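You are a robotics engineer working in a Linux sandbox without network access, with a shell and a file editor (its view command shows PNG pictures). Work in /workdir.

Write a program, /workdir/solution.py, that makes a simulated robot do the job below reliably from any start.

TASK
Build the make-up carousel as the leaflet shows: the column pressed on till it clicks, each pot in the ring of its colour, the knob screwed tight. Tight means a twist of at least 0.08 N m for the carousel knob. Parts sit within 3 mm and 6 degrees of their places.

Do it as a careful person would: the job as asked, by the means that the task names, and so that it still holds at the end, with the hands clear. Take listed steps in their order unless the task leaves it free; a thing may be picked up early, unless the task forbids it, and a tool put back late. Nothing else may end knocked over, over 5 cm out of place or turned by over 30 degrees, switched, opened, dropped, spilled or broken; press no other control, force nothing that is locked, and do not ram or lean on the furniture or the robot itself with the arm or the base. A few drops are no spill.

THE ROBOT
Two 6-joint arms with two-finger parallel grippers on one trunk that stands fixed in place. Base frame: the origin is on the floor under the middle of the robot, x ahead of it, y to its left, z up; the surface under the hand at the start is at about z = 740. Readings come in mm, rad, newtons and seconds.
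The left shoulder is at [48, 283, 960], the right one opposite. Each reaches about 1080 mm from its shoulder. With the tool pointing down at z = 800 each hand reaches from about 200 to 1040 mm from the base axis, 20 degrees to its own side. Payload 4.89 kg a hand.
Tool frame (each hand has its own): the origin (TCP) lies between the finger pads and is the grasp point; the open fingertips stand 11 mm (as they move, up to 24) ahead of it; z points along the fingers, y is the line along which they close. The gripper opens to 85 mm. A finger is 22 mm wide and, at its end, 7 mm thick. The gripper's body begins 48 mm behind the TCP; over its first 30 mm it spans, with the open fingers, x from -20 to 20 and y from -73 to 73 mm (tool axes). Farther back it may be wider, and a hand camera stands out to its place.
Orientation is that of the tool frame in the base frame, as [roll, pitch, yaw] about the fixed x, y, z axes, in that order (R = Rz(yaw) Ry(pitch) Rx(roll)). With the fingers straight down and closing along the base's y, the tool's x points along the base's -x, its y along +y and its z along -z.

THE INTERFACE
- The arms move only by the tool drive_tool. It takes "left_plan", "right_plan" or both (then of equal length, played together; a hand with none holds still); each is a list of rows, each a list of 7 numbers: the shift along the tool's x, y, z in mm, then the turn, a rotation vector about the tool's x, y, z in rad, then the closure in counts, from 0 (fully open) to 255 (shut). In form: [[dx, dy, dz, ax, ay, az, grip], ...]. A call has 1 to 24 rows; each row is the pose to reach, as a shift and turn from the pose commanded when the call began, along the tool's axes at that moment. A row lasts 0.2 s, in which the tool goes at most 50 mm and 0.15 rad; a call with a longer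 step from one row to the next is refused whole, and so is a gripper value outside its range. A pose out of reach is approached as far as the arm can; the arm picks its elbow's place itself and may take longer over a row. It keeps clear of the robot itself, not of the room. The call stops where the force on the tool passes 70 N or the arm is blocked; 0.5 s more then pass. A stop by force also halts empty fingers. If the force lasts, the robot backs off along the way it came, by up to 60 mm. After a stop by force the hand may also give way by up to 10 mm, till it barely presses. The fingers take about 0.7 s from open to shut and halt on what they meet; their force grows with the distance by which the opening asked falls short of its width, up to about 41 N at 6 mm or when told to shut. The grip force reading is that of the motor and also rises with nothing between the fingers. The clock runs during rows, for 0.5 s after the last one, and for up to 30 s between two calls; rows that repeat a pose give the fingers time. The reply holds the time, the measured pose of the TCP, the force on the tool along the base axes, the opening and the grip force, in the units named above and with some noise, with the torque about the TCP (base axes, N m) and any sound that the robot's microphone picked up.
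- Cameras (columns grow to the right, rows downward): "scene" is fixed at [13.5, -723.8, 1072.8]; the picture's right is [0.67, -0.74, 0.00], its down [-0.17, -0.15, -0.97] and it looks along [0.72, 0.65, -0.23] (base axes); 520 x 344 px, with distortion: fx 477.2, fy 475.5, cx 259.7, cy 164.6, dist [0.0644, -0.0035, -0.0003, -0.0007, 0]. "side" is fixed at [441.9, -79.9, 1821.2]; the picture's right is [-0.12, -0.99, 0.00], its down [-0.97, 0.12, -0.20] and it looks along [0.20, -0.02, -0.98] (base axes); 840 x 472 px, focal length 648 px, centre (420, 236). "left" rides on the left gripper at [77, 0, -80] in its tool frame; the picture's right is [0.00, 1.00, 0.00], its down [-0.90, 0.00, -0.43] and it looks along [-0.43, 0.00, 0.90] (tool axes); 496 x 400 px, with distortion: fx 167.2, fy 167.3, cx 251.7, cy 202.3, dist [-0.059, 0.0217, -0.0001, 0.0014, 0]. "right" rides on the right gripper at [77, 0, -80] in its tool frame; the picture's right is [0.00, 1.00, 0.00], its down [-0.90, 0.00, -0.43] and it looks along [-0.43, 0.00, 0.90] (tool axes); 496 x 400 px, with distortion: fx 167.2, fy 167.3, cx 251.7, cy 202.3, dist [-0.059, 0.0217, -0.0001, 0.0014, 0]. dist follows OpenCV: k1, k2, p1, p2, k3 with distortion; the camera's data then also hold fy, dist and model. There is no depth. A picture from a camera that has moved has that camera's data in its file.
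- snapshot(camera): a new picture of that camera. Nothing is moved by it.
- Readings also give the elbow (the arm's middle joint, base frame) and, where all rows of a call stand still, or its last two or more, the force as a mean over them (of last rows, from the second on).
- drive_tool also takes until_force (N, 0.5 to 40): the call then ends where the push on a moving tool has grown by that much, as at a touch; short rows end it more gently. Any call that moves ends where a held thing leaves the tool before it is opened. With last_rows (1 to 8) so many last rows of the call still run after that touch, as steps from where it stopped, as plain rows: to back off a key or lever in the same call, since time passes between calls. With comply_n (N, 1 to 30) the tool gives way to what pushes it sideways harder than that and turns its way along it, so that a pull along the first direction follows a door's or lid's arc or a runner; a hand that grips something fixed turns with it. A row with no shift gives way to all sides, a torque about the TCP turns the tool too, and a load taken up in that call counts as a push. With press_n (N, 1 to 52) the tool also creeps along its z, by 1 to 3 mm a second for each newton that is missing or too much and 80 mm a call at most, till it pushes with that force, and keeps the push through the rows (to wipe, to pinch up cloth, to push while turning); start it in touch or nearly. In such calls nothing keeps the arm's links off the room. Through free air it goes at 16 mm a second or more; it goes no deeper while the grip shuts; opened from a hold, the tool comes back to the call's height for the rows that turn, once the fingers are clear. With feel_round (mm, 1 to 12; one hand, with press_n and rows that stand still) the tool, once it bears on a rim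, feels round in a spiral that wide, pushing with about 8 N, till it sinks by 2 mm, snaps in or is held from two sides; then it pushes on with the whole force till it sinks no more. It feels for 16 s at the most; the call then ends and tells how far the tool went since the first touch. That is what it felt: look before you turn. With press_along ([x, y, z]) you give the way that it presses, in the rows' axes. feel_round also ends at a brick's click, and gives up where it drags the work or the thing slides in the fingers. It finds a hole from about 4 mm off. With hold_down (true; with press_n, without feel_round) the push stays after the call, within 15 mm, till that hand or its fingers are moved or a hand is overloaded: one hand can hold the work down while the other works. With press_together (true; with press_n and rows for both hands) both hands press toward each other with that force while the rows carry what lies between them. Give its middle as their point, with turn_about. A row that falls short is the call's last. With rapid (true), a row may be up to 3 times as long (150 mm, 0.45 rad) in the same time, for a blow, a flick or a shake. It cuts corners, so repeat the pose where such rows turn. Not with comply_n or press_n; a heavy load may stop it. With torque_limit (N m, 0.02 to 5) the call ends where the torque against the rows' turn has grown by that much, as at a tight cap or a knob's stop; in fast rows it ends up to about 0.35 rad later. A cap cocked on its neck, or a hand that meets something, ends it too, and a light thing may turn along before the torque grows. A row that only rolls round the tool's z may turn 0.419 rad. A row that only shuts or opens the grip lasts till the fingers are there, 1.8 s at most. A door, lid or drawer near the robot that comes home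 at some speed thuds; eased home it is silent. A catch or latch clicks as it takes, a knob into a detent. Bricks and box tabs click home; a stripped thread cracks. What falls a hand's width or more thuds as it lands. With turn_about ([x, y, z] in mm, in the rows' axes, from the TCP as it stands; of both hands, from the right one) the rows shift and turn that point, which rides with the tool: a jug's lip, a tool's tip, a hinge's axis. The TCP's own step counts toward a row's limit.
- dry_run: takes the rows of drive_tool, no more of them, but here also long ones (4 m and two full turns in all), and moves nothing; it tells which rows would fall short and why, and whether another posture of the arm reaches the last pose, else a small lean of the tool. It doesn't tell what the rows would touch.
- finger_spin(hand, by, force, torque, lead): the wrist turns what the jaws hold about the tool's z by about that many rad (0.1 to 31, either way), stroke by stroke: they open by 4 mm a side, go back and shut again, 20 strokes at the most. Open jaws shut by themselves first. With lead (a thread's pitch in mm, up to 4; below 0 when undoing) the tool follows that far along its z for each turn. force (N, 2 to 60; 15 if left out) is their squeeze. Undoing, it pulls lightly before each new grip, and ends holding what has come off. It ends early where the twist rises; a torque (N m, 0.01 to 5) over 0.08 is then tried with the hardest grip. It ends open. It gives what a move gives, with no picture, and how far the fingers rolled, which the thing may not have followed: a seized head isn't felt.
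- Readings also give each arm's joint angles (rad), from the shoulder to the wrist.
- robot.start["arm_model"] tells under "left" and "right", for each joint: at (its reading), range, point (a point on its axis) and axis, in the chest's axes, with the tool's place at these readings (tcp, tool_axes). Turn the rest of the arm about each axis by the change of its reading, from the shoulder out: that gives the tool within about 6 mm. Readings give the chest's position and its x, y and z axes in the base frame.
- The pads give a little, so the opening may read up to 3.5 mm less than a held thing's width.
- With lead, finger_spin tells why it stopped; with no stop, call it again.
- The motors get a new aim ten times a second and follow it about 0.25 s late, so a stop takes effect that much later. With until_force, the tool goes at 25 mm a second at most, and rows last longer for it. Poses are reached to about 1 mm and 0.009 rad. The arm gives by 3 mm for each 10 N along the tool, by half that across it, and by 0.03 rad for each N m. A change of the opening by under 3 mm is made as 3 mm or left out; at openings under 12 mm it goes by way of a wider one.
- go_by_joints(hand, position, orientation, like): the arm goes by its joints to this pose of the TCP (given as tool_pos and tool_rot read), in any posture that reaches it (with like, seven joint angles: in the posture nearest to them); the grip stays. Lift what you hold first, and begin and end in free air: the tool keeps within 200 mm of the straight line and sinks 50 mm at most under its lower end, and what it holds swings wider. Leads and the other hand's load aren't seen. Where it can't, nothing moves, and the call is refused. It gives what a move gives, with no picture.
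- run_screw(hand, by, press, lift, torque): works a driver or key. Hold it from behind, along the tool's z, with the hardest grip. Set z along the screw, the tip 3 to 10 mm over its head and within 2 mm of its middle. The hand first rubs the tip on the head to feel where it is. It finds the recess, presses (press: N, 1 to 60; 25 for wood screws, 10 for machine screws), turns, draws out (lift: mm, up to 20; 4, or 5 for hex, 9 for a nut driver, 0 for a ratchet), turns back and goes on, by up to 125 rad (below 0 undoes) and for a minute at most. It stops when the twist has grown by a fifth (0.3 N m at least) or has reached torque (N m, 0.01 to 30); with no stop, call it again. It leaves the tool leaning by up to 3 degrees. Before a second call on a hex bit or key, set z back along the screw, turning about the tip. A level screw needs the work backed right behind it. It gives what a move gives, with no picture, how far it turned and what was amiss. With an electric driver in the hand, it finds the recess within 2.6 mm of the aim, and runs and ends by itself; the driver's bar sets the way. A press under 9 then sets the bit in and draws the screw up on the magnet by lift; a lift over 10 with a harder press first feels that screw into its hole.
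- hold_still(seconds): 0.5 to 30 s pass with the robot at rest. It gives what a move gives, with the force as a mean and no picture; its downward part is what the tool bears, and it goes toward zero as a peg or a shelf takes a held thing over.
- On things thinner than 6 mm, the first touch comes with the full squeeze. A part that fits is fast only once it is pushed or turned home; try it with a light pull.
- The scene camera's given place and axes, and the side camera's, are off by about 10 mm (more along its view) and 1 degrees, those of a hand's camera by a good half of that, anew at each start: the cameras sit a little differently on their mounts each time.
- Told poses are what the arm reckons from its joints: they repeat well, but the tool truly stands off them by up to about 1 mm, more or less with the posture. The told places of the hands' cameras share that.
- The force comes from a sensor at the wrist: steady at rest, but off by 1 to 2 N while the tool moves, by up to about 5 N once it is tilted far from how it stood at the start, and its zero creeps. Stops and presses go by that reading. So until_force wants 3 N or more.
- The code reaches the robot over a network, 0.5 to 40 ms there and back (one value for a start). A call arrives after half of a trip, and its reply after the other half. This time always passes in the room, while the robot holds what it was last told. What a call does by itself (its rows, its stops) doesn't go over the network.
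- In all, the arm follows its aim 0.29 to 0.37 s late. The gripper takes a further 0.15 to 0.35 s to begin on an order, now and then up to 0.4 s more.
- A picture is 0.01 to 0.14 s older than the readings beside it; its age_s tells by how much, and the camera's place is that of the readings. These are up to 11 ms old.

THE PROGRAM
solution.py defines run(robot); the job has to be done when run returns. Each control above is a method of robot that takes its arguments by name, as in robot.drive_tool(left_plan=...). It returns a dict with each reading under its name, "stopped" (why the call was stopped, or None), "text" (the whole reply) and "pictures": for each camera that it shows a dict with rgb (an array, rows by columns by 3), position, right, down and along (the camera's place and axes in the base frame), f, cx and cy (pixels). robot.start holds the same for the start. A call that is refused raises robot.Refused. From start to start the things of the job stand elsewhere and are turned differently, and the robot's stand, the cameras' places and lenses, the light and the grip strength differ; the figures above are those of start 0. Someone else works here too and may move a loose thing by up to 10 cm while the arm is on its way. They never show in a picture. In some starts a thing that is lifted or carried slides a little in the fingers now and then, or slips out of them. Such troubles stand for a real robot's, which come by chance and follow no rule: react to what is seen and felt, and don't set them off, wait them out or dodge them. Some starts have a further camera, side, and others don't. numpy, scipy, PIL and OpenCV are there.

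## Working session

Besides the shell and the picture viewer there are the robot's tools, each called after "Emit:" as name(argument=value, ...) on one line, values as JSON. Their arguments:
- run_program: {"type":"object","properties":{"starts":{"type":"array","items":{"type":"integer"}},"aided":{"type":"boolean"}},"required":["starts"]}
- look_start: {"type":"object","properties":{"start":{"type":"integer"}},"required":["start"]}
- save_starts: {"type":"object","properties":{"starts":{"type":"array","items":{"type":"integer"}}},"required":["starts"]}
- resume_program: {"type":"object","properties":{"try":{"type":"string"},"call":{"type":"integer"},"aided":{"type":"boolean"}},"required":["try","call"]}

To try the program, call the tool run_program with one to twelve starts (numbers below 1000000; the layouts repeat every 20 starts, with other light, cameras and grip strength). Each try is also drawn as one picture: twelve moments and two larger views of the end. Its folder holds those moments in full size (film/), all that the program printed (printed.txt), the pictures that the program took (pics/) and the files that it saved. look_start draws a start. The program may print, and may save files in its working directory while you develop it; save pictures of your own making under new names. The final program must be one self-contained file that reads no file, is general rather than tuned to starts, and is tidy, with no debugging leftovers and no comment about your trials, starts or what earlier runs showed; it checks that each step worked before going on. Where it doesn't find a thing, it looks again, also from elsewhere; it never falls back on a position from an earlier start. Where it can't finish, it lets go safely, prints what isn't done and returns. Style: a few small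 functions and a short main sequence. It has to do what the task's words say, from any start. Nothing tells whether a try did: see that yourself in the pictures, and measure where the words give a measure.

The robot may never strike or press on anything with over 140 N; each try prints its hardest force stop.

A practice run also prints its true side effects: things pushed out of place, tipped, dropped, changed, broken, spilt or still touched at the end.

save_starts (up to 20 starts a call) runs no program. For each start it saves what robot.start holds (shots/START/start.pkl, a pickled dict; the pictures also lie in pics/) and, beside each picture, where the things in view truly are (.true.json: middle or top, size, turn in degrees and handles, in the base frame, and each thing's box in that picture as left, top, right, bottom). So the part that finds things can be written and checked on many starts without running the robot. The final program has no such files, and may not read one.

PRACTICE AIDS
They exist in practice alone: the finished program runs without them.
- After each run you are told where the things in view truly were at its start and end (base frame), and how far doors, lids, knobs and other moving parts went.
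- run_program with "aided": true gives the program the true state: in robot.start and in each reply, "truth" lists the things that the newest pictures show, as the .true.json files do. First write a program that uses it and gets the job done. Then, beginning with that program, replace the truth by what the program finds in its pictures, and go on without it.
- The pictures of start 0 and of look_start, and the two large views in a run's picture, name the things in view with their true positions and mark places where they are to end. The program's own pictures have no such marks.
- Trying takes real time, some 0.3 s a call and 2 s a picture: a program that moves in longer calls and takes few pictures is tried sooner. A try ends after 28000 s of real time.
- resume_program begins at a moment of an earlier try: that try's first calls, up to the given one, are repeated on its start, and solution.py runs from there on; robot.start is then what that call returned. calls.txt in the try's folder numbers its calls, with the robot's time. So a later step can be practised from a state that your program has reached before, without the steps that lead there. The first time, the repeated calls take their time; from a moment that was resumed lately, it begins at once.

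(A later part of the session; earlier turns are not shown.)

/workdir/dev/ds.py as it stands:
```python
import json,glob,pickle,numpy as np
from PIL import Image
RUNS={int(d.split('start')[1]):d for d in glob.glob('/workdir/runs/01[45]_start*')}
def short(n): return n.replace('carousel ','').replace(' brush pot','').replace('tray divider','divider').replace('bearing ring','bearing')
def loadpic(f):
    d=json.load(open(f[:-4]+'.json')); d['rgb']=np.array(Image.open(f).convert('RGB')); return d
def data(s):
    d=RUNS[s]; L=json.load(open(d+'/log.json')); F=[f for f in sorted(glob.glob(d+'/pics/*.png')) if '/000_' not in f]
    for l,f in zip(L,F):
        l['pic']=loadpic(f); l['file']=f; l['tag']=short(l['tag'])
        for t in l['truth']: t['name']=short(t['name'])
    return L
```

View /workdir/start0/pics/000_side.png

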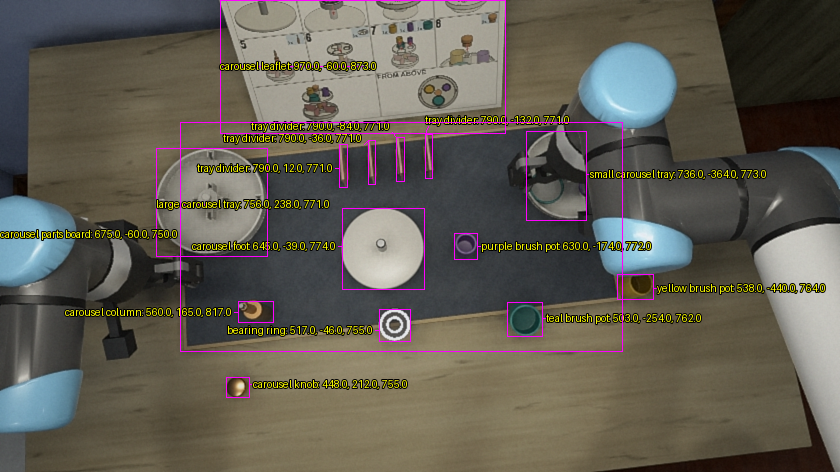

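```bash
cd /workdir; ls runs/017_start0; cut -c1-200 runs/017_start0/printed.txt | head -120; head -30 runs/017_start0/calls.txt | cut -c1-200; cat dev/rec.py dev/lab.py
```

```text
calls.txt
film
film.png
pics
pics.pkl
printed.txt
solution.py
[  28   55.5] calibrated right [ 5.  -2.1 -0.7 -0.2 -0.   0.3] [645.1 -40.  747.7]
[  39   82.5] calibrated left [ -3.7   2.1 -10.3   0.9  -0.    0.2] [645.2 -39.3 747.6]
[  39   82.5] stock [675.3 -60.9] [('foot', array([645.4, -39.2])), ('bearing', array([517.3, -46.9])), ('large tray', array([754.3, 238.1])), ('divider', array([ 777.3, -131.9])), ('divider', array([
[  46  105.8] found foot at [644.5 -40.1 775.2] lean 0.0 ERR [-0.5 -1.1  1.2] truetilt 0 yaw 16.0 [0.81, 0.89, 0.8]
[  46  105.8] ==== fit bearing
[  52  114.9] sighted right foot at [644.9 -39.8 774.6] lean 0.0 ERR [-0.1 -0.8  0.6] truetilt 0 yaw 16.0 turn -0.9 [0.75, 0.93, 0.76]
[  58  124.2] found bearing at [516.8 -46.9 756.1] lean 0.0 ERR [-0.2 -0.9  1.1] truetilt 0 yaw -87.0 [0.65, 0.76, 0.67]
[  64  135.6] picked right bearing at [516.8 -46.9 756.5] lean 0.4 ERR [-0.2 -0.9  1.5] truetilt 0 yaw -87.0 open 50.1 steep 0 q6 0.344 F [0.5 0.2 0.4]
[  66  138.7] hold change [-1.5 -0.2  0.7] [ 0.   0.3 -0. ] at [646.4 -40.  817.2] lean 0.2 ERR [ 0.4 -1.   1.2] truetilt 0 yaw -89.0 sup 0.59
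[  68  142.0] lowered gap 31.7 goal [644.9 -39.8 764.6] off [0.3 0.3] F [ 2.  -0.6 -2.1]
[  69  150.0]    reply drive_tool ['the right tool went since the first touch: [1.2, -0.4, -0.3]', 'stopped in row 10 (right hand): it sank and bears again, or is held from two sides; the commanded po
[  69  150.0] pressed 10 {'feel_round': 4} [645.1 -39.8 789.9] [-0.2 -0.2  0.9]
[  79  163.2] sighted right foot at [645.  -40.  774.6] lean 0.0 ERR [-0.  -1.   0.6] truetilt 0 yaw 16.0 turn -0.9 [0.74, 0.89, 0.73]
[  79  163.2] fitted bearing at [645.  -40.  771.6] lean 0.0 ERR [-0.  -0.   0.6] truetilt 0 yaw -89.0 [0.58, 0.62, 0.59]
[  79  163.2] ==== fit large tray
[  87  180.2] sighted left foot at [645.9 -39.4 774.3] lean 0.0 ERR [ 0.9 -0.4  0.3] truetilt 0 yaw 16.0 turn -0.9 [0.72, 0.82, 0.69]
[  93  189.1] found large tray at [756.3 237.6 771.3] lean 0.7 ERR [ 0.3 -0.4  0.3] truetilt 0 yaw -94.0 [0.53, 0.69, 0.52]
[  99  199.8] picked left large tray at [757.1 237.5 770.8] lean 0.9 ERR [ 1.1 -0.5 -0.2] truetilt 0 yaw -94.0 open 31.9 steep 1 q6 -0.056 F [ 0.2 -1.1 -0.2]
[ 101  203.7] hold change [-0.4 -0.5  0.4] [ 0.1  0.3 -0. ] at [646.5 -40.  832.6] lean 0.5 ERR [ 2.5 -0.  -0.4] truetilt 1 yaw -86.0 sup 0.66
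[ 103  208.2] lowered gap -0.2 goal [645.9 -39.4 778.3] off [1.2 0.3] F [ 1.1 -0.6 -1.2]
[ 112  220.6] sighted left large tray at [646.3 -39.5 801.3] lean 0.4 ERR [ 1.3 -0.5  0.3] truetilt 0 yaw -85.0 turn 4.8 [0.53, 0.64, 0.59]
[ 112  220.6] fitted large tray at [646.3 -39.5 801.3] lean 0.4 ERR [ 1.3 -0.5  0.3] truetilt 0 yaw -85.0 [0.53, 0.64, 0.59]
[ 112  220.6] ==== fit divider
[ 120  238.2] sighted right large tray at [644.9 -40.2 801.5] lean 0.3 ERR [-0.1 -1.2  0.5] truetilt 0 yaw -85.0 turn 4.3 [0.66, 0.73, 0.74]
[ 126  247.1] found divider at [ 789.9 -133.4  771.1] lean 0.9 ERR [-0.1 -1.4  0.1] truetilt 0 yaw 0.0 [0.52, 0.86, 0.62]
[ 132  257.9] picked right divider at [ 790.  -133.5  771. ] lean 1.4 ERR [-0.  -1.5 -0. ] truetilt 0 yaw 0.0 open 3.9 steep 1 q6 0.213 F [0.8 1.  1. ]
[ 134  261.1] hold change [-1.1 -0.6 -0.1] [ 0.2 -0.5 -0.1] at [699.  -36.6 845.6] lean 0.3 ERR [ 1.  -0.6 -0.4] truetilt 0 yaw 4.0 sup 0.59
[ 136  266.3] lowered gap -1.1 goal [697.7 -36.2 782.3] off [0.4 0.4] F [0.9 0.  0.8]
[ 145  279.5] sighted right large tray at [644.7 -40.1 801.6] lean 0.4 ERR [ 0.7 -1.1  0.6] truetilt 0 yaw -85.0 turn 4.6 [0.64, 0.75, 0.74]
[ 145  279.5] fitted divider at [697.6 -35.9 805.3] lean 0.4 ERR [ 1.6 -0.9  0.3] truetilt 0 yaw 4.0 [0.33, 0.57, 0.29]
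[ 145  279.5] ==== fit divider
[ 151  288.6] found divider at [790.1  11.  771.1] lean 0.4 ERR [ 0.1 -1.   0.1] truetilt 0 yaw 0.0 [0.54, 0.65, 0.61]
[ 157  299.2] picked right divider at [790.2  10.8 772.1] lean 1.5 ERR [ 0.2 -1.2  1.1] truetilt 0 yaw 0.0 open 3.9 steep 2 q6 0.382 F [0.5 2.5 0.7]
[ 159  304.1] hold change [-1.2 -0.1  0.1] [ 0.1  0.2 -0.1] at [640.7  11.3 846. ] lean 0.6 ERR [ 0.7 -1.7  1. ] truetilt 1 yaw -85.0 sup 0.62
[ 161  309.1] lowered gap 0.9 goal [640.3  12.7 782.7] off [ 0.1 -0.5] F [ 1.3 -0.2  1.3]
[ 170  324.1] sighted right large tray at [644.9 -39.5 801.8] lean 0.4 ERR [-0.1 -0.5  0.8] truetilt 0 yaw -85.0 turn 4.6 [0.67, 0.75, 0.75]
[ 170  324.1] fitted divider at [640.7  13.3 805.9] lean 0.4 ERR [ 0.7 -0.7  0.9] truetilt 0 yaw -85.0 [0.4, 0.25, 0.55]
[ 170  324.1] ==== fit divider
[ 182  343.1] found divider at [792.2 -84.5 772.1] lean 1.5 ERR [ 2.2 -0.5  1.1] truetilt 0 yaw 0.0 [0.57, 0.85, 0.5]
[ 188  353.6] picked right divider at [789.8 -84.7 771.5] lean 0.9 ERR [-0.2 -0.7  0.5] truetilt 0 yaw 0.0 open 3.9 steep 1 q6 0.262 F [ 0.6 -0.2  0.4]
[ 190  357.3] hold change [-0.2 -0.7  0.1] [ 0.  -0.2 -0.1] at [592.1 -44.8 846.1] lean 0.2 ERR [ 0.1 -0.8  1.1] truetilt 1 yaw 4.0 sup 0.64
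[ 192  362.2] lowered gap -0.1 goal [591.9 -43.7 783.1] off [ 0.4 -0. ] F [ 0.8 -0.1  1.1]
[ 201  375.4] sighted right large tray at [644.9 -39.6 801.5] lean 0.4 ERR [-0.1 -0.6  0.5] truetilt 0 yaw -85.0 turn 4.6 [0.66, 0.77, 0.77]
[ 201  375.4] fitted divider at [592.1 -43.8 805.8] lean 0.4 ERR [ 0.1 -0.8  0.8] truetilt 0 yaw 4.0 [0.39, 0.33, 0.52]
[ 201  375.4] ==== fit divider
[ 213  394.3] found divider at [776.1 -36.4 771.9] lean 1.5 ERR [-13.9  -0.4   0.9] truetilt 0 yaw 0.0 [0.44, 0.69, 0.38]
[ 219  405.0] picked right divider at [779.  -36.9 771.8] lean 0.3 ERR [-11.   -0.9   0.8] truetilt 0 yaw 0.0 open 3.9 steep 0 q6 0.326 F [0.8 0.4 1.1]
[ 221  409.8] hold change [0.3 0.1 0.2] [0.1 0.  2. ] at [649.7 -92.1 845.3] lean 0.3 ERR [-0.3 10.9  1.3] truetilt 0 yaw -85.0 sup 0.37
[ 223  413.9] lowered gap 15.5 goal [649.  -92.4 782.4] off [ 0.5 -0.4] F [0.7 0.8 1.9]
[ 224  431.1]    reply drive_tool ['the right tool went since the first touch: [-0.3, -4.4, -3.1]']
[ 224  431.1] pressed 10 {'feel_round': 4} [649.6 -97.4 846.9] [1.4 3.2 7.7]
Trying again: the divider doesn't go into its place.
[ 227  437.0] hold change [-0.7 -0.6 -0.1] [-0.   0.2 -0.1] at [448.   52.9 788.2] lean 0.4 ERR [-11.   -1.1   0.2] truetilt 2 yaw 2.0 sup 0.30
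[ 229  441.1] lowered gap 1.3 goal [447.3  54.1 740. ] off [0.  0.2] F [0.7 0.4 0.7]
[ 231  443.7] ==== fit divider
[ 239  461.1] sighted left large tray at [646.8 -38.9 801.5] lean 0.5 ERR [1.8 0.1 0.5] truetilt 0 yaw -86.0 turn 3.6 [0.54, 0.69, 0.6]
[ 245  470.4] found divider at [457.5  54.5 762.9] lean 0.7 ERR [ 0.5 -0.5 -0.1] truetilt 1 yaw 2.0 [0.57, 0.83, 0.56]
[ 251  481.0] picked left divider at [457.9  54.5 762.8] lean 1.1 ERR [ 0.9 -0.5 -0.2] truetilt 1 yaw 2.0 open 3.9 steep 1 q6 0.543 F [ 0.2 -0.5  1.2]
[ 253  485.9] hold change [0.2 0.3 0.3] [-0.7 -0.  -0.2] at [649.7 -92.2 845.5] lean 0.4 ERR [ 0.7 -0.2 -0.5] truetilt 0 yaw -86.0 sup 0.53
[ 255  491.1] lowered gap -0.9 goal [649.9 -91.8 782.4] off [-0.5  0.2] F [0.4 0.  1.7]
[ 264  505.9] sighted left large tray at [647.  -39.  801.4] lean 0.6 ERR [ 2.  -0.   0.4] truetilt 0 yaw -86.0 turn 4.3 [0.52, 0.69, 0.61]
[ 264  505.9] fitted divider at [651.  -91.9 805.2] lean 0.6 ERR [2.  0.1 0.2] truetilt 0 yaw -86.0 [0.23, 0.33, 0.47]
[ 264  505.9] ==== fit column
[ 270  514.9] found column at [561.  164.5 817.4] lean 0.2 ERR [ 1.  -0.5  0.4] truetilt 0 yaw -90.0 [0.56, 0.52, 0.67]
[ 276  528.0] picked left column at [561.4 164.5 815.8] lean 0.7 ERR [ 1.4 -0.5 -1.2] truetilt 0 yaw -90.0 open 14.0 steep 1 q6 0.106 F [ 0.4 -0.2  0.2]
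[ 278  531.7] hold change [-2.6 -0.4  1.5] [-0.2  1.   0. ] at [649.7 -39.9 906.9] lean 1.5 ERR [ 4.7  0.1 -3.1] truetilt 0 yaw -85.0 sup 0.62
[ 280  535.9] lowered gap -1.6 goal [647.1 -39.1 812.4] off [0.2 0.1] F [0.7 0.  0.5]
[ 281  538.5] pressed 20 {} [646.  -39.  913.3] [-1.3  1.5 19.6]
[ 282  541.2]    reply drive_tool ['heard: snap']
[ 282  541.2] pressed 30 {} [646.7 -38.6 912.2] [ 0.7  2.9 30.7]
Trying again: the left hand was stopped on its way.
[ 284  544.6] ==== fit column
[ 292  562.6] sighted right large tray at [644.5 -40.  801.7] lean 0.4 ERR [-0.5 -1.   0.7] truetilt 0 yaw -86.0 turn 46.1 [0.58, 0.69, 0.57]
[ 298  571.9] found column at [644.3 -39.7 819.9] lean 179.8 ERR [ -0.7  -0.7 -61.1] truetilt 0 yaw -85.0 [0.45, 0.48, 0.44]
Trying again: there is no room to grip the column.
[ 298  571.9] ==== fit column
[ 304  589.5] found column at [645.3 -40.1 817.8] lean 179.2 ERR [  0.3  -0.1 -63.2] truetilt 0 yaw -86.0 [0.45, 0.42, 0.29]
Trying again: there is no room to grip the column.
[ 304  589.5] ==== fit column
[ 310  604.4] found column at [645.  -40.4 818.9] lean 179.8 ERR [ -0.   -0.4 -62.1] truetilt 0 yaw -89.0 [0.42, 0.43, 0.37]
Trying again: there is no room to grip the column.
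[ 310  604.4] ==== fit column
[ 316  619.8] found column at [645.1 -40.5 818.3] lean 179.7 ERR [  0.1  -0.5 -62.7] truetilt 0 yaw -92.0 [0.43, 0.42, 0.38]
Not finished: there is no room to grip the column. Not fitted: column, small tray, yellow, purple, teal, knob
[ 318  633.4] END real 853 s
1 3.7 s drive_tool
2 6.1 s drive_tool
3 6.1 s snapshot
4 9.4 s drive_tool
5 9.4 s snapshot
6 13.1 s drive_tool
7 13.1 s snapshot
8 16.4 s drive_tool
9 16.4 s snapshot
10 21.1 s drive_tool
11 24.1 s drive_tool
12 24.2 s snapshot
13 27.4 s drive_tool
14 27.5 s snapshot
15 31.1 s drive_tool
16 31.2 s snapshot
17 34.4 s drive_tool
18 34.5 s snapshot
19 38.9 s drive_tool
20 38.9 s snapshot
21 43.4 s drive_tool
22 43.4 s snapshot
23 47.1 s drive_tool
24 47.1 s snapshot
25 51.8 s drive_tool
26 51.8 s snapshot
27 55.5 s drive_tool
28 55.5 s snapshot
29 60.6 s drive_tool
30 65.8 s drive_tool
exec(open('/workdir/dev/lab.py').read())
def record(run):
    d=glob.glob(f'/workdir/runs/{run}*')[0]; L=pickle.load(open(d+'/pics.pkl','rb')); out={}
    F=[f for f in sorted(glob.glob(d+'/pics/*.png'),key=lambda f:int(f.split('/')[-1].split('_')[0])) if '/000_' not in f]
    for l,f in zip(L,F):
        l['file']=f
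        for t in l['truth']: t['name']=short(t['name'])
        out[l['call']]=l
    return out
def V(l): return View(loadpic(l['file']),l['mount'],l['white'],l['tool'],l['opening'])
def tr(l,kind): return [t for t in l['truth'] if t['name']==kind]
import sys,glob,time
sys.path.insert(0,'/workdir/dev')
from ds import *
for _f in sorted(glob.glob('/workdir/src/[a-y]_*.py')): exec(compile(open(_f).read(),_f,'exec'))
np.set_printoptions(precision=2,suppress=True,linewidth=200)
def toolof(l):
    T=np.eye(4); T[:3,:3]=l['R']; T[:3,3]=l['p']; return T
def mkview(l,mounts): return View(l['pic'],mounts[l['hand']],mounts.get(l['hand']+'w',np.ones(3)),toolof(l),l['opening'])
def overlay(view,items,half=None,sc=4,blockers=(),centre=None):
    P=[view.trace(s,p,blockers)[1] for s,p in items]
    if centre is None: centre=view.project(apply(items[0][1],items[0][0].middle))
    c=np.round(centre).astype(int)
    if half is None: half=40
    im=cv2.getRectSubPix(np.ascontiguousarray(view.rgb),(2*half+1,2*half+1),(float(np.clip(c[0],0,495)),float(np.clip(c[1],0,399))))
    c=np.clip(c,0,[495,399])
    im=cv2.resize((255*(im/255.)**0.65).astype(np.uint8),None,fx=sc,fy=sc,interpolation=cv2.INTER_CUBIC)
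    for pix in P:
        for u in (pix-c+half+0.5)*sc-0.5: cv2.circle(im,(int(round(u[0])),int(round(u[1]))),1,(255,0,0),-1)
    return im
def sheet(ims,cols,out):
    h=max(i.shape[0] for i in ims); w=max(i.shape[1] for i in ims)
    W=np.zeros((h*((len(ims)+cols-1)//cols),w*cols,3),np.uint8)
    for k,i in enumerate(ims): W[k//cols*h:k//cols*h+i.shape[0],k%cols*w:k%cols*w+i.shape[1]]=i
    Image.fromarray(W).save(out)
def truepose(t):
    c=np.array(t['centre']); return pose(c-[0,0,t['size'][2]/2],np.radians(t['yaw'])*UP)
```

```bash
cd /workdir; for d in runs/014* runs/015* runs/016* runs/017*; do echo $d $(stat -c '%y' $d/solution.py $d/printed.txt | cut -c12-19) $(tail -1 $d/calls.txt) $(ls $d/pics/*.png | wc -l) $(grep -a "END real" $d/printed.txt); done; ls -la --time-style=full-iso runs/017_start0/pics | head -20; nproc; free -g
```

```text
runs/014_start1 15:05:19 15:05:19 156 162.3 s drive_tool 68
runs/014_start13 15:05:18 15:05:19 156 166.8 s drive_tool 68
runs/014_start6 15:05:19 15:05:19 152 156.4 s drive_tool 67
runs/014_start8 15:05:19 15:05:19 156 169.6 s drive_tool 68
runs/015_start11 15:14:02 15:14:03 156 171.7 s drive_tool 68
runs/015_start16 15:14:00 15:14:00 156 171.4 s drive_tool 68
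runs/015_start17 15:13:48 15:13:48 156 163.9 s drive_tool 68
runs/015_start2 15:13:49 15:13:49 160 172.2 s drive_tool 69
runs/015_start3 15:14:01 15:14:01 152 164.4 s drive_tool 67
runs/015_start4 15:13:49 15:13:49 152 160.6 s drive_tool 67
runs/015_start5 15:14:01 15:14:01 152 165.1 s drive_tool 67
runs/015_start7 15:13:49 15:13:51 152 157.9 s drive_tool 67
runs/016_start0 20:51:35 20:52:31 28 56.3 s snapshot 17 [ 28 56.3] END real 55 s
runs/017_start0 21:25:56 21:40:10 318 633.4 s drive_tool 117 [ 318 633.4] END real 853 s
total 32332
drwxr-xr-x 2 agent agent  12288 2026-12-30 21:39:49.421239475 +0000 .
drwxr-xr-x 4 agent agent   4096 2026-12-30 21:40:31.028168050 +0000 ..
-rw-r--r-- 1 agent agent    266 1970-01-01 00:00:00.000000000 +0000 000_left.json
-rw-r--r-- 1 agent agent 271214 1970-01-01 00:00:00.000000000 +0000 000_left.png
-rw-r--r-- 1 agent agent    274 1970-01-01 00:00:00.000000000 +0000 000_right.json
-rw-r--r-- 1 agent agent 276150 1970-01-01 00:00:00.000000000 +0000 000_right.png
-rw-r--r-- 1 agent agent    274 1970-01-01 00:00:00.000000000 +0000 000_scene.json
-rw-r--r-- 1 agent agent 223340 1970-01-01 00:00:00.000000000 +0000 000_scene.png
-rw-r--r-- 1 agent agent    196 1970-01-01 00:00:00.000000000 +0000 000_side.json
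-rw-r--r-- 1 agent agent 536278 1970-01-01 00:00:00.000000000 +0000 000_side.png
-rw-r--r-- 1 agent agent    271 1970-01-01 00:00:00.000000000 +0000 004_left.json
-rw-r--r-- 1 agent agent 269691 1970-01-01 00:00:00.000000000 +0000 004_left.png
-rw-r--r-- 1 agent agent    272 1970-01-01 00:00:00.000000000 +0000 006_left.json
-rw-r--r-- 1 agent agent 280959 1970-01-01 00:00:00.000000000 +0000 006_left.png
-rw-r--r-- 1 agent agent    272 1970-01-01 00:00:00.000000000 +0000 009_left.json
-rw-r--r-- 1 agent agent 279614 1970-01-01 00:00:00.000000000 +0000 009_left.png
-rw-r--r-- 1 agent agent    272 1970-01-01 00:00:00.000000000 +0000 011_left.json
-rw-r--r-- 1 agent agent 271899 1970-01-01 00:00:00.000000000 +0000 011_left.png
-rw-r--r-- 1 agent agent    274 1970-01-01 00:00:00.000000000 +0000 015_right.json
2
               total        used        free      shared  buff/cache   available
Mem:               3           0           3           0           0           3
Swap:              0           0           0
```

```bash
cd /workdir; cat runs/013_start0/solution.py | tail -60 | cut -c1-220; cut -c1-260 runs/013_start0/printed.txt | head -90
```

```text
        s.go([*xy,z],R)
def counts(w): return int(np.clip(255*(1-w/85),0,255))
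def tip(w): return 24.3-(56.9-np.sqrt(57.15**2-(w/2-5.5)**2))
def truth(robot,show=()):
    T={}
    for c in ('scene',):
        for t in robot.snapshot(camera=c)['truth']:
            T.setdefault(t['name'].replace('carousel ','').replace(' brush pot',''),[]).append(t)
    for k in show:
        for t in T.get(k,[]): print('   TRUTH',k,{a:b for a,b in t.items() if a not in('name','size')})
    return T
import numpy as np
from scipy.spatial.transform import Rotation as Rot
class Arm:
    def __init__(s,start,name):
        m=start['arm_model'][name]; s.m={k:np.array(v,float) for k,v in m.items()}
        s.c=np.array(start['chest position']); s.A=np.array(start['chest axes']).T
    def fk(s,q):
        m=s.m; R=np.eye(3); t=np.zeros(3); P=[];Ax=[]
        for i in range(7):
            P.append(R@m['point'][i]+t); Ax.append(R@m['axis'][i])
            Ri=Rot.from_rotvec(m['axis'][i]*(q[i]-m['at'][i])).as_matrix()
            t=t+R@(m['point'][i]-Ri@m['point'][i]); R=R@Ri
        return s.A@(R@m['tcp']+t)+s.c, s.A@R@m['tool_axes'].T, np.array(P)@s.A.T+s.c, np.array(Ax)@s.A.T
    def ik(s,p,R,q):
        q=np.array(q,float)
        for _ in range(60):
            pp,RR,P,Ax=s.fk(q)
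            e=np.r_[p-pp,200*Rot.from_matrix(R@RR.T).as_rotvec()]
            if np.linalg.norm(e)<0.1: break
            J=np.c_[np.cross(Ax,pp-P),200*Ax].T
            dq=J.T@np.linalg.solve(J@J.T+100*np.eye(6),e)
            q=np.clip(q+dq*min(1,0.4/abs(dq).max()),*s.m['range'].T)
        return q,np.linalg.norm(e)
def level(az):
    z=np.array([np.cos(az),np.sin(az),0]); x=np.array([0,0,1.]); return np.c_[x,np.cross(z,x),z]
def run(robot):
    L,Rr=Hand(robot,'left'),Hand(robot,'right')
    h=L
    foot=np.array([645.4,-39.3])
    h.go((*foot,938+14+tip(32)),down(-2),hold=2); h.log('centred')
    R=level(np.radians(30)); c=np.array([645.4,-40.5,858])
    p=c-R[:,2]*(10)
    Rr.go((480,-300,1000))
    pre=p-R[:,2]*150+[0,0,60]
    Rr.take(robot.go_by_joints(hand='right',position=list(pre),orientation=list(Rot.from_matrix(R).as_euler('xyz')),like=[0.3,0.6,0,2.2,1.2,-1.36,0])); Rr.log('joints'); Rr.cp,Rr.cR=pre,R
    print(Rr.r['right_joint angles'])
    Rr.setgrip(counts(50))
    Rr.go(p-R[:,2]*110,hold=2); Rr.log('near'); Rr.snap()
    Rr.go(p,until_force=5,step=5); Rr.log('in'); Rr.setgrip(255); Rr.log('grip'); Rr.snap()
    robot.snapshot(camera='scene')
    h.setgrip(255); h.take(robot.hold_still(seconds=1)); h.log('grip')
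    for i in range(16):
        h.go(R=h.cR@rz(0.04),hold=2)
        T=truth(robot)
        print(i,h.r['left_wrist_torque'],h.r['right_wrist_torque'],h.r['left_joint angles'][-1],[T[k][0]['yaw'] for k in('knob','column','small tray','large tray')],T['column'][0]['foot_top_z'],[l for l in h.r['text'].sp
        if abs(h.r['left_wrist_torque'][2])>0.3: break
    h.setgrip(counts(50)); h.log('open')
    Rr.setgrip(counts(50)); Rr.go(p-R[:,2]*120); h.go(h.cp+[0,0,60])
    T=truth(robot,['knob','column','large tray'])
centred: t=482.4 p=[645.3 -38.9 975.7] rot=[3.14, 0.002, 1.145] F=[ 0.5 -0.3  0.7] T=[0.03, 0.08, 0.01] open=47.6 gf=0.2 []
<frozen runpy>:88: UserWarning: Gimbal lock detected. Setting third angle to zero since it is not possible to uniquely determine all angles.
joints: t=487.9 p=[ 506.7 -120.6  918. ] rot=[-0.422, -1.567, -2.195] F=[ 1.   2.3 -1. ] T=[0.08, -0.12, -0.24] open=85.1 gf=0.0 []
[0.176, 0.237, 0.0, 2.471, 1.143, -1.222, 0.003]
near: t=490.7 p=[ 541.5 -100.2  857.5] rot=[-3.095, -1.569, 0.478] F=[ 1.2  2.8 -1.6] T=[0.12, -0.19, -0.29] open=50.1 gf=0.1 []
in: t=496.0 p=[637.1 -45.5 857.9] rot=[0.089, -1.571, -2.707] F=[ 0.4  2.3 -1.9] T=[0.15, -0.23, -0.3] open=50.1 gf=0.0 []
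grip: t=497.4 p=[636.9 -45.3 858. ] rot=[-0.305, -1.57, -2.311] F=[-0.2  3.5 -1.3] T=[0.12, -0.18, -0.28] open=27.2 gf=40.6 []
grip: t=500.5 p=[645.6 -39.6 976.1] rot=[3.138, 0.002, 1.143] F=[ 2.4 -1.3  0.7] T=[0.01, 0.13, 0.01] open=31.9 gf=40.8 []
0 [0.12, 0.01, 0.1] [0.12, -0.26, -0.36] -1.548 [151.0, -72.0, -137.0, -76.0] [812.0, 950.0] []
1 [0.04, 0.18, 0.14] [0.09, -0.23, -0.35] -1.588 [149.0, -72.0, -137.0, -76.0] [812.0, 950.0] []
2 [0.0, 0.03, 0.14] [0.1, -0.2, -0.4] -1.63 [146.0, -72.0, -137.0, -76.0] [812.0, 950.0] []
3 [0.0, 0.06, 0.15] [0.06, -0.28, -0.41] -1.667 [144.0, -72.0, -137.0, -76.0] [812.0, 950.0] []
4 [-0.11, 0.04, 0.15] [0.08, -0.26, -0.39] -1.709 [142.0, -72.0, -137.0, -76.0] [812.0, 950.0] []
5 [0.06, 0.17, 0.37] [0.15, -0.13, -0.59] -1.745 [140.0, -72.0, -138.0, -76.0] [812.0, 950.0] []
open: t=509.3 p=[645.  -38.8 976. ] rot=[3.14, 0.003, 0.904] F=[ 0.1 -1.1  0.7] T=[0.15, 0.03, 0.02] open=50.4 gf=0.1 []
   TRUTH knob {'centre': [646.0, -40.0, 954.0], 'yaw': 140.0, 'tilt': 0, 'foot_top_z': [938.0, 969.0]}
   TRUTH column {'centre': [646.0, -40.0, 881.0], 'yaw': -72.0, 'tilt': 0, 'foot_top_z': [812.0, 950.0]}
   TRUTH large tray {'centre': [646.0, -40.0, 801.0], 'yaw': -75.0, 'tilt': 0, 'foot_top_z': [778.0, 824.0]}
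```

```bash
cd /workdir; for r in 012 011 010; do echo == $r; grep -a -i -E "spin|roll|twist" runs/${r}_start0/printed.txt | cut -c1-330 | head -14; done; grep -a -E "commanded" runs/01[0-3]_start0/printed.txt runs/00*/printed.txt | cut -c1-400 | head
```

```text
== 012
== 011
spin: t=505.1 p=[645.2 -40.  976. ] rot=[3.138, 0.002, 0.829] F=[ 0.2 -0.1  0.4] T=[0.0, 0.03, 0.03] open=47.3 gf=0.0 ['fingers rolled: 0.175', 'strokes: 2', 'stopped: the twist at the wrist rose to the torque asked for']
   holder: t=505.1 p=[563.1 -61.8 830.6] rot=[3.136, 0.899, -2.883] F=[ 1.  2. -1.] T=[-0.13, -0.02, -0.2] open=11.5 gf=0.1 ['fingers rolled: 0.175', 'strokes: 2', 'stopped: the twist at the wrist rose to the torque asked for']
['stopped', 'text', 'time_s', 'left_tool_pos', 'left_tool_rot', 'left_contact_force', 'left_mean force', 'left_wrist_torque', 'left_opening', 'left_grip_force', 'left_joint angles', 'left_elbow', 'right_tool_pos', 'right_tool_rot', 'right_contact_force', 'right_mean force', 'right_wrist_torque', 'right_opening', 'right_grip_forc
spin: t=517.6 p=[645.1 -40.3 976.2] rot=[3.138, 0.002, 0.766] F=[-0.9  0.2  0.6] T=[-0.03, -0.1, 0.01] open=47.6 gf=0.0 ['fingers rolled: 0.017', 'strokes: 2', 'stopped: the twist at the wrist rose to the torque asked for']
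   holder: t=517.6 p=[563.1 -61.8 830.6] rot=[3.136, 0.899, -2.883] F=[ 2.   2.1 -1.5] T=[-0.13, 0.03, -0.19] open=11.5 gf=0.0 ['fingers rolled: 0.017', 'strokes: 2', 'stopped: the twist at the wrist rose to the torque asked for']
['stopped', 'text', 'time_s', 'left_tool_pos', 'left_tool_rot', 'left_contact_force', 'left_mean force', 'left_wrist_torque', 'left_opening', 'left_grip_force', 'left_joint angles', 'left_elbow', 'right_tool_pos', 'right_tool_rot', 'right_contact_force', 'right_mean force', 'right_wrist_torque', 'right_opening', 'right_grip_forc
spin: t=530.4 p=[645.1 -39.9 976.4] rot=[3.138, 0.004, 0.637] F=[ 0.7 -1.6  0. ] T=[0.22, 0.12, 0.02] open=47.6 gf=0.0 ['fingers rolled: 0.017', 'strokes: 2', 'stopped: the twist at the wrist rose to the torque asked for']
   holder: t=530.4 p=[563.1 -61.8 830.6] rot=[3.136, 0.899, -2.883] F=[ 1.8  2.  -1.5] T=[-0.12, 0.03, -0.19] open=11.5 gf=0.1 ['fingers rolled: 0.017', 'strokes: 2', 'stopped: the twist at the wrist rose to the torque asked for']
['stopped', 'text', 'time_s', 'left_tool_pos', 'left_tool_rot', 'left_contact_force', 'left_mean force', 'left_wrist_torque', 'left_opening', 'left_grip_force', 'left_joint angles', 'left_elbow', 'right_tool_pos', 'right_tool_rot', 'right_contact_force', 'right_mean force', 'right_wrist_torque', 'right_opening', 'right_grip_forc
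== 010
spin: t=394.0 p=[646.1 -39.9 976.1] rot=[3.138, -0.001, 0.299] F=[ 0.5 -0.1  0.3] T=[0.01, 0.09, 0.0] open=47.6 gf=0.1 ['fingers rolled: 3.997', 'strokes: 2']
spin: t=422.3 p=[646.2 -39.4 976.2] rot=[-3.141, 0.004, 2.585] F=[-0.2  0.1 -0.1] T=[-0.03, -0.01, 0.01] open=47.6 gf=0.1 ['fingers rolled: 3.997', 'strokes: 3']
spin: t=441.8 p=[645.6 -39.2 975.5] rot=[-3.138, 0.005, 1.75] F=[-0.4  0.1  0.7] T=[-0.03, -0.04, 0.0] open=47.6 gf=0.0 ['fingers rolled: 3.997', 'strokes: 3']
spin: t=461.2 p=[645.1 -38.7 976.3] rot=[-3.14, 0.002, 0.913] F=[ 0.8  0.1 -0.3] T=[-0.05, 0.14, -0.01] open=47.6 gf=0.1 ['fingers rolled: 3.997', 'strokes: 3']
spin: t=479.7 p=[645.4 -38.  975.9] rot=[-3.135, 0.002, 0.072] F=[0.2 0.2 0.1] T=[-0.04, 0.04, 0.0] open=47.6 gf=0.2 ['fingers rolled: 3.997', 'strokes: 2']
runs/005_start0/printed.txt:down: t=31.1 p=[645.4 -38.9 787. ] rot=[3.142, 0.0, 3.142] F=[0.7 0.  0.7] T=[0.0, 0.06, 0.02] open=50.1 gf=40.6 stopped=stopped in row 11 (left hand): the force on the tool changed by as much as was asked; the commanded pose now lies on the row's line, as far along as the tool got ["stopped in row 11 (left hand): the force on the tool changed by as much as was asked; t
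runs/005_start0/printed.txt:down: t=53.5 p=[645.2 -39.4 843.8] rot=[3.135, -0.002, 3.077] F=[ 1.1 -0.6 -1.6] T=[0.09, 0.16, 0.0] open=31.9 gf=40.5 stopped=stopped in row 4 (left hand): the force on the tool changed by as much as was asked; the commanded pose now lies on the row's line, as far along as the tool got ["stopped in row 4 (left hand): the force on the tool changed by as much as was aske
runs/007_start0/printed.txt:down: t=74.0 p=[698.6 -42.8 833.8] rot=[-3.136, -0.004, 3.073] F=[ 1.  -0.5  0.6] T=[0.07, 0.13, 0.01] open=3.9 gf=36.8 ["stopped in row 11 (left hand): the force on the tool changed by as much as was asked; the commanded pose now lies on the row's line, as far along as the tool got"]
runs/007_start0/printed.txt:down: t=91.9 p=[648.7  13.7 834.1] rot=[3.14, -0.003, -1.642] F=[0.3 0.2 1. ] T=[-0.04, 0.03, 0.01] open=3.9 gf=36.8 ["stopped in row 11 (left hand): the force on the tool changed by as much as was asked; the commanded pose now lies on the row's line, as far along as the tool got"]
runs/007_start0/printed.txt:down: t=109.9 p=[592.2 -35.2 834.2] rot=[3.14, -0.004, 3.074] F=[ 0.7 -0.3  0.6] T=[0.02, 0.07, 0.0] open=3.9 gf=37.2 ["stopped in row 11 (left hand): the force on the tool changed by as much as was asked; the commanded pose now lies on the row's line, as far along as the tool got"]
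runs/007_start0/printed.txt:down: t=128.2 p=[641.5 -92.4 834.9] rot=[-3.142, -0.004, -1.639] F=[ 0.6 -0.5  1.5] T=[0.04, 0.08, 0.0] open=3.9 gf=36.7 ["stopped in row 11 (left hand): the force on the tool changed by as much as was asked; the commanded pose now lies on the row's line, as far along as the tool got"]
runs/007_start0/printed.txt:down: t=149.3 p=[644.4 -39.5 913.7] rot=[3.141, 0.0, -3.136] F=[ 0.2 -0.7  0.8] T=[0.08, 0.04, 0.01] open=14.0 gf=40.5 ["stopped in row 7 (left hand): the force on the tool changed by as much as was asked; the commanded pose now lies on the row's line, as far along as the tool got"]
runs/008_start0/printed.txt:down: t=189.2 p=[645.8 -40.1 937. ] rot=[-3.141, 0.0, 3.141] F=[ 1.  -0.8  1.1] T=[0.08, 0.18, 0.01] open=25.5 gf=40.8 ["stopped in row 20 (right hand): the force on the tool changed by as much as was asked; the commanded pose now lies on the row's line, as far along as the tool got"]
runs/008_start0/printed.txt:down: t=216.6 p=[645.4 -40.1 973.8] rot=[-3.142, -0.002, -3.142] F=[ 0.1 -0.5  1. ] T=[0.09, 0.07, 0.01] open=0.0 gf=26.7 ["stopped in row 12 (left hand): the force on the tool changed by as much as was asked; the commanded pose now lies on the row's line, as far along as the tool got"]
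runs/009_start0/printed.txt:down: t=225.3 p=[645.8 -39.2 983. ] rot=[3.14, -0.002, 3.142] F=[ 1.3 -0.9  1.1] T=[0.18, 0.14, 0.0] open=31.9 gf=40.5 ["stopped in row 6 (left hand): the force on the tool changed by as much as was asked; the commanded pose now lies on the row's line, as far along as the tool got"]
```

```bash
cd /workdir; tail -25 runs/009_start0/printed.txt | cut -c1-250; echo; cut -c1-250 runs/010_start0/printed.txt | head -50
```

```text
grip: t=217.1 p=[354.8 200.5 777.5] rot=[3.142, -0.002, 3.142] F=[ 0.7 -1.  -0.1] T=[0.12, 0.11, 0.01] open=31.9 gf=40.9 []
lift: t=219.5 p=[ 354.4  200.  1019.5] rot=[3.142, -0.002, 3.142] F=[ 0.   0.2 -0.7] T=[-0.03, 0.02, -0.01] open=31.9 gf=40.6 []
above: t=223.6 p=[646.  -39.9 990.5] rot=[3.142, -0.002, 3.142] F=[ 0.7 -0.1  0.2] T=[0.02, 0.12, 0.0] open=31.9 gf=40.7 []
down: t=225.3 p=[645.8 -39.2 983. ] rot=[3.14, -0.002, 3.142] F=[ 1.3 -0.9  1.1] T=[0.18, 0.14, 0.0] open=31.9 gf=40.5 ["stopped in row 6 (left hand): the force on the tool changed by as much as was asked; the commanded pose now lies on the row's lin
   TRUTH knob {'centre': [645.0, -40.0, 961.0], 'yaw': 122.0, 'tilt': 0, 'foot_top_z': [946.0, 977.0]}
spin: t=268.5 p=[645.8 -39.3 981.1] rot=[3.129, -0.004, 0.566] F=[-0.2 -0.7 -0.1] T=[0.1, 0.0, 0.0] open=47.6 gf=0.1 ['fingers rolled: 12.008', 'strokes: 5']
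   TRUTH knob {'centre': [646.0, -40.0, 959.0], 'yaw': 154.0, 'tilt': 0, 'foot_top_z': [943.0, 974.0]}
   TRUTH column {'centre': [646.0, -40.0, 881.0], 'yaw': -92.0, 'tilt': 0, 'foot_top_z': [812.0, 950.0]}
   TRUTH large tray {'centre': [646.0, -40.0, 801.0], 'yaw': -96.0, 'tilt': 0, 'foot_top_z': [778.0, 824.0]}
   TRUTH small tray {'centre': [646.0, -40.0, 912.0], 'yaw': -159.0, 'tilt': 0, 'foot_top_z': [887.0, 937.0]}
spin: t=320.3 p=[645.  -38.6 979.4] rot=[-3.138, 0.017, 1.134] F=[0.2 0.1 0. ] T=[-0.03, 0.03, 0.02] open=47.6 gf=0.1 ['fingers rolled: 12.008', 'strokes: 5']
   TRUTH knob {'centre': [645.0, -40.0, 956.0], 'yaw': -174.0, 'tilt': 0, 'foot_top_z': [941.0, 972.0]}
   TRUTH column {'centre': [645.0, -40.0, 881.0], 'yaw': -96.0, 'tilt': 0, 'foot_top_z': [812.0, 950.0]}
   TRUTH large tray {'centre': [645.0, -40.0, 801.0], 'yaw': -100.0, 'tilt': 0, 'foot_top_z': [778.0, 824.0]}
   TRUTH small tray {'centre': [645.0, -40.0, 912.0], 'yaw': -163.0, 'tilt': 0, 'foot_top_z': [887.0, 937.0]}
spin: t=373.6 p=[644.8 -37.1 978.8] rot=[-3.117, 0.012, 1.698] F=[ 0.5 -0.5  0. ] T=[0.06, 0.1, 0.0] open=47.6 gf=0.1 ['fingers rolled: 12.008', 'strokes: 5']
   TRUTH knob {'centre': [645.0, -40.0, 954.0], 'yaw': -142.0, 'tilt': 0, 'foot_top_z': [939.0, 970.0]}
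   TRUTH column {'centre': [645.0, -40.0, 881.0], 'yaw': -97.0, 'tilt': 0, 'foot_top_z': [812.0, 950.0]}
   TRUTH large tray {'centre': [645.0, -40.0, 801.0], 'yaw': -101.0, 'tilt': 0, 'foot_top_z': [778.0, 824.0]}
   TRUTH small tray {'centre': [645.0, -40.0, 912.0], 'yaw': -164.0, 'tilt': 0, 'foot_top_z': [887.0, 937.0]}

centred: t=375.5 p=[645.2 -39.5 976.1] rot=[3.14, -0.004, 1.138] F=[0.3 0.  0.7] T=[-0.02, 0.06, 0.0] open=47.6 gf=0.2 []
spin: t=394.0 p=[646.1 -39.9 976.1] rot=[3.138, -0.001, 0.299] F=[ 0.5 -0.1  0.3] T=[0.01, 0.09, 0.0] open=47.6 gf=0.1 ['fingers rolled: 3.997', 'strokes: 2']
   TRUTH knob {'centre': [645.0, -40.0, 954.0], 'yaw': -11.0, 'tilt': 0, 'foot_top_z': [938.0, 969.0]}
   TRUTH column {'centre': [645.0, -40.0, 881.0], 'yaw': 123.0, 'tilt': 0, 'foot_top_z': [812.0, 950.0]}
   TRUTH small tray {'centre': [645.0, -39.0, 912.0], 'yaw': 55.0, 'tilt': 0, 'foot_top_z': [887.0, 937.0]}
   TRUTH foot {'centre': [645.0, -39.0, 774.0], 'yaw': 16.0, 'tilt': 0, 'foot_top_z': [748.0, 800.0]}
spin: t=422.3 p=[646.2 -39.4 976.2] rot=[-3.141, 0.004, 2.585] F=[-0.2  0.1 -0.1] T=[-0.03, -0.01, 0.01] open=47.6 gf=0.1 ['fingers rolled: 3.997', 'strokes: 3']
   TRUTH knob {'centre': [646.0, -40.0, 954.0], 'yaw': 120.0, 'tilt': 0, 'foot_top_z': [938.0, 969.0]}
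   TRUTH column {'centre': [646.0, -40.0, 881.0], 'yaw': -106.0, 'tilt': 0, 'foot_top_z': [812.0, 950.0]}
   TRUTH small tray {'centre': [646.0, -40.0, 912.0], 'yaw': -173.0, 'tilt': 0, 'foot_top_z': [887.0, 937.0]}
   TRUTH foot {'centre': [645.0, -39.0, 774.0], 'yaw': 16.0, 'tilt': 0, 'foot_top_z': [748.0, 800.0]}
spin: t=441.8 p=[645.6 -39.2 975.5] rot=[-3.138, 0.005, 1.75] F=[-0.4  0.1  0.7] T=[-0.03, -0.04, 0.0] open=47.6 gf=0.0 ['fingers rolled: 3.997', 'strokes: 3']
   TRUTH knob {'centre': [646.0, -40.0, 954.0], 'yaw': -109.0, 'tilt': 0, 'foot_top_z': [938.0, 969.0]}
   TRUTH column {'centre': [646.0, -40.0, 881.0], 'yaw': 26.0, 'tilt': 0, 'foot_top_z': [812.0, 950.0]}
   TRUTH small tray {'centre': [646.0, -40.0, 912.0], 'yaw': -41.0, 'tilt': 0, 'foot_top_z': [887.0, 937.0]}
   TRUTH foot {'centre': [645.0, -39.0, 774.0], 'yaw': 16.0, 'tilt': 0, 'foot_top_z': [748.0, 800.0]}
spin: t=461.2 p=[645.1 -38.7 976.3] rot=[-3.14, 0.002, 0.913] F=[ 0.8  0.1 -0.3] T=[-0.05, 0.14, -0.01] open=47.6 gf=0.1 ['fingers rolled: 3.997', 'strokes: 3']
   TRUTH knob {'centre': [645.0, -39.0, 954.0], 'yaw': 22.0, 'tilt': 0, 'foot_top_z': [938.0, 969.0]}
   TRUTH column {'centre': [645.0, -39.0, 881.0], 'yaw': 158.0, 'tilt': 0, 'foot_top_z': [812.0, 950.0]}
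   TRUTH small tray {'centre': [645.0, -39.0, 912.0], 'yaw': 92.0, 'tilt': 0, 'foot_top_z': [887.0, 937.0]}
   TRUTH foot {'centre': [646.0, -39.0, 774.0], 'yaw': 16.0, 'tilt': 0, 'foot_top_z': [748.0, 800.0]}
spin: t=479.7 p=[645.4 -38.  975.9] rot=[-3.135, 0.002, 0.072] F=[0.2 0.2 0.1] T=[-0.04, 0.04, 0.0] open=47.6 gf=0.2 ['fingers rolled: 3.997', 'strokes: 2']
   TRUTH knob {'centre': [645.0, -39.0, 954.0], 'yaw': 153.0, 'tilt': 0, 'foot_top_z': [938.0, 969.0]}
   TRUTH column {'centre': [645.0, -39.0, 881.0], 'yaw': -71.0, 'tilt': 0, 'foot_top_z': [812.0, 950.0]}
   TRUTH small tray {'centre': [645.0, -39.0, 912.0], 'yaw': -137.0, 'tilt': 0, 'foot_top_z': [887.0, 937.0]}
   TRUTH foot {'centre': [645.0, -39.0, 774.0], 'yaw': 16.0, 'tilt': 0, 'foot_top_z': [748.0, 800.0]}
```

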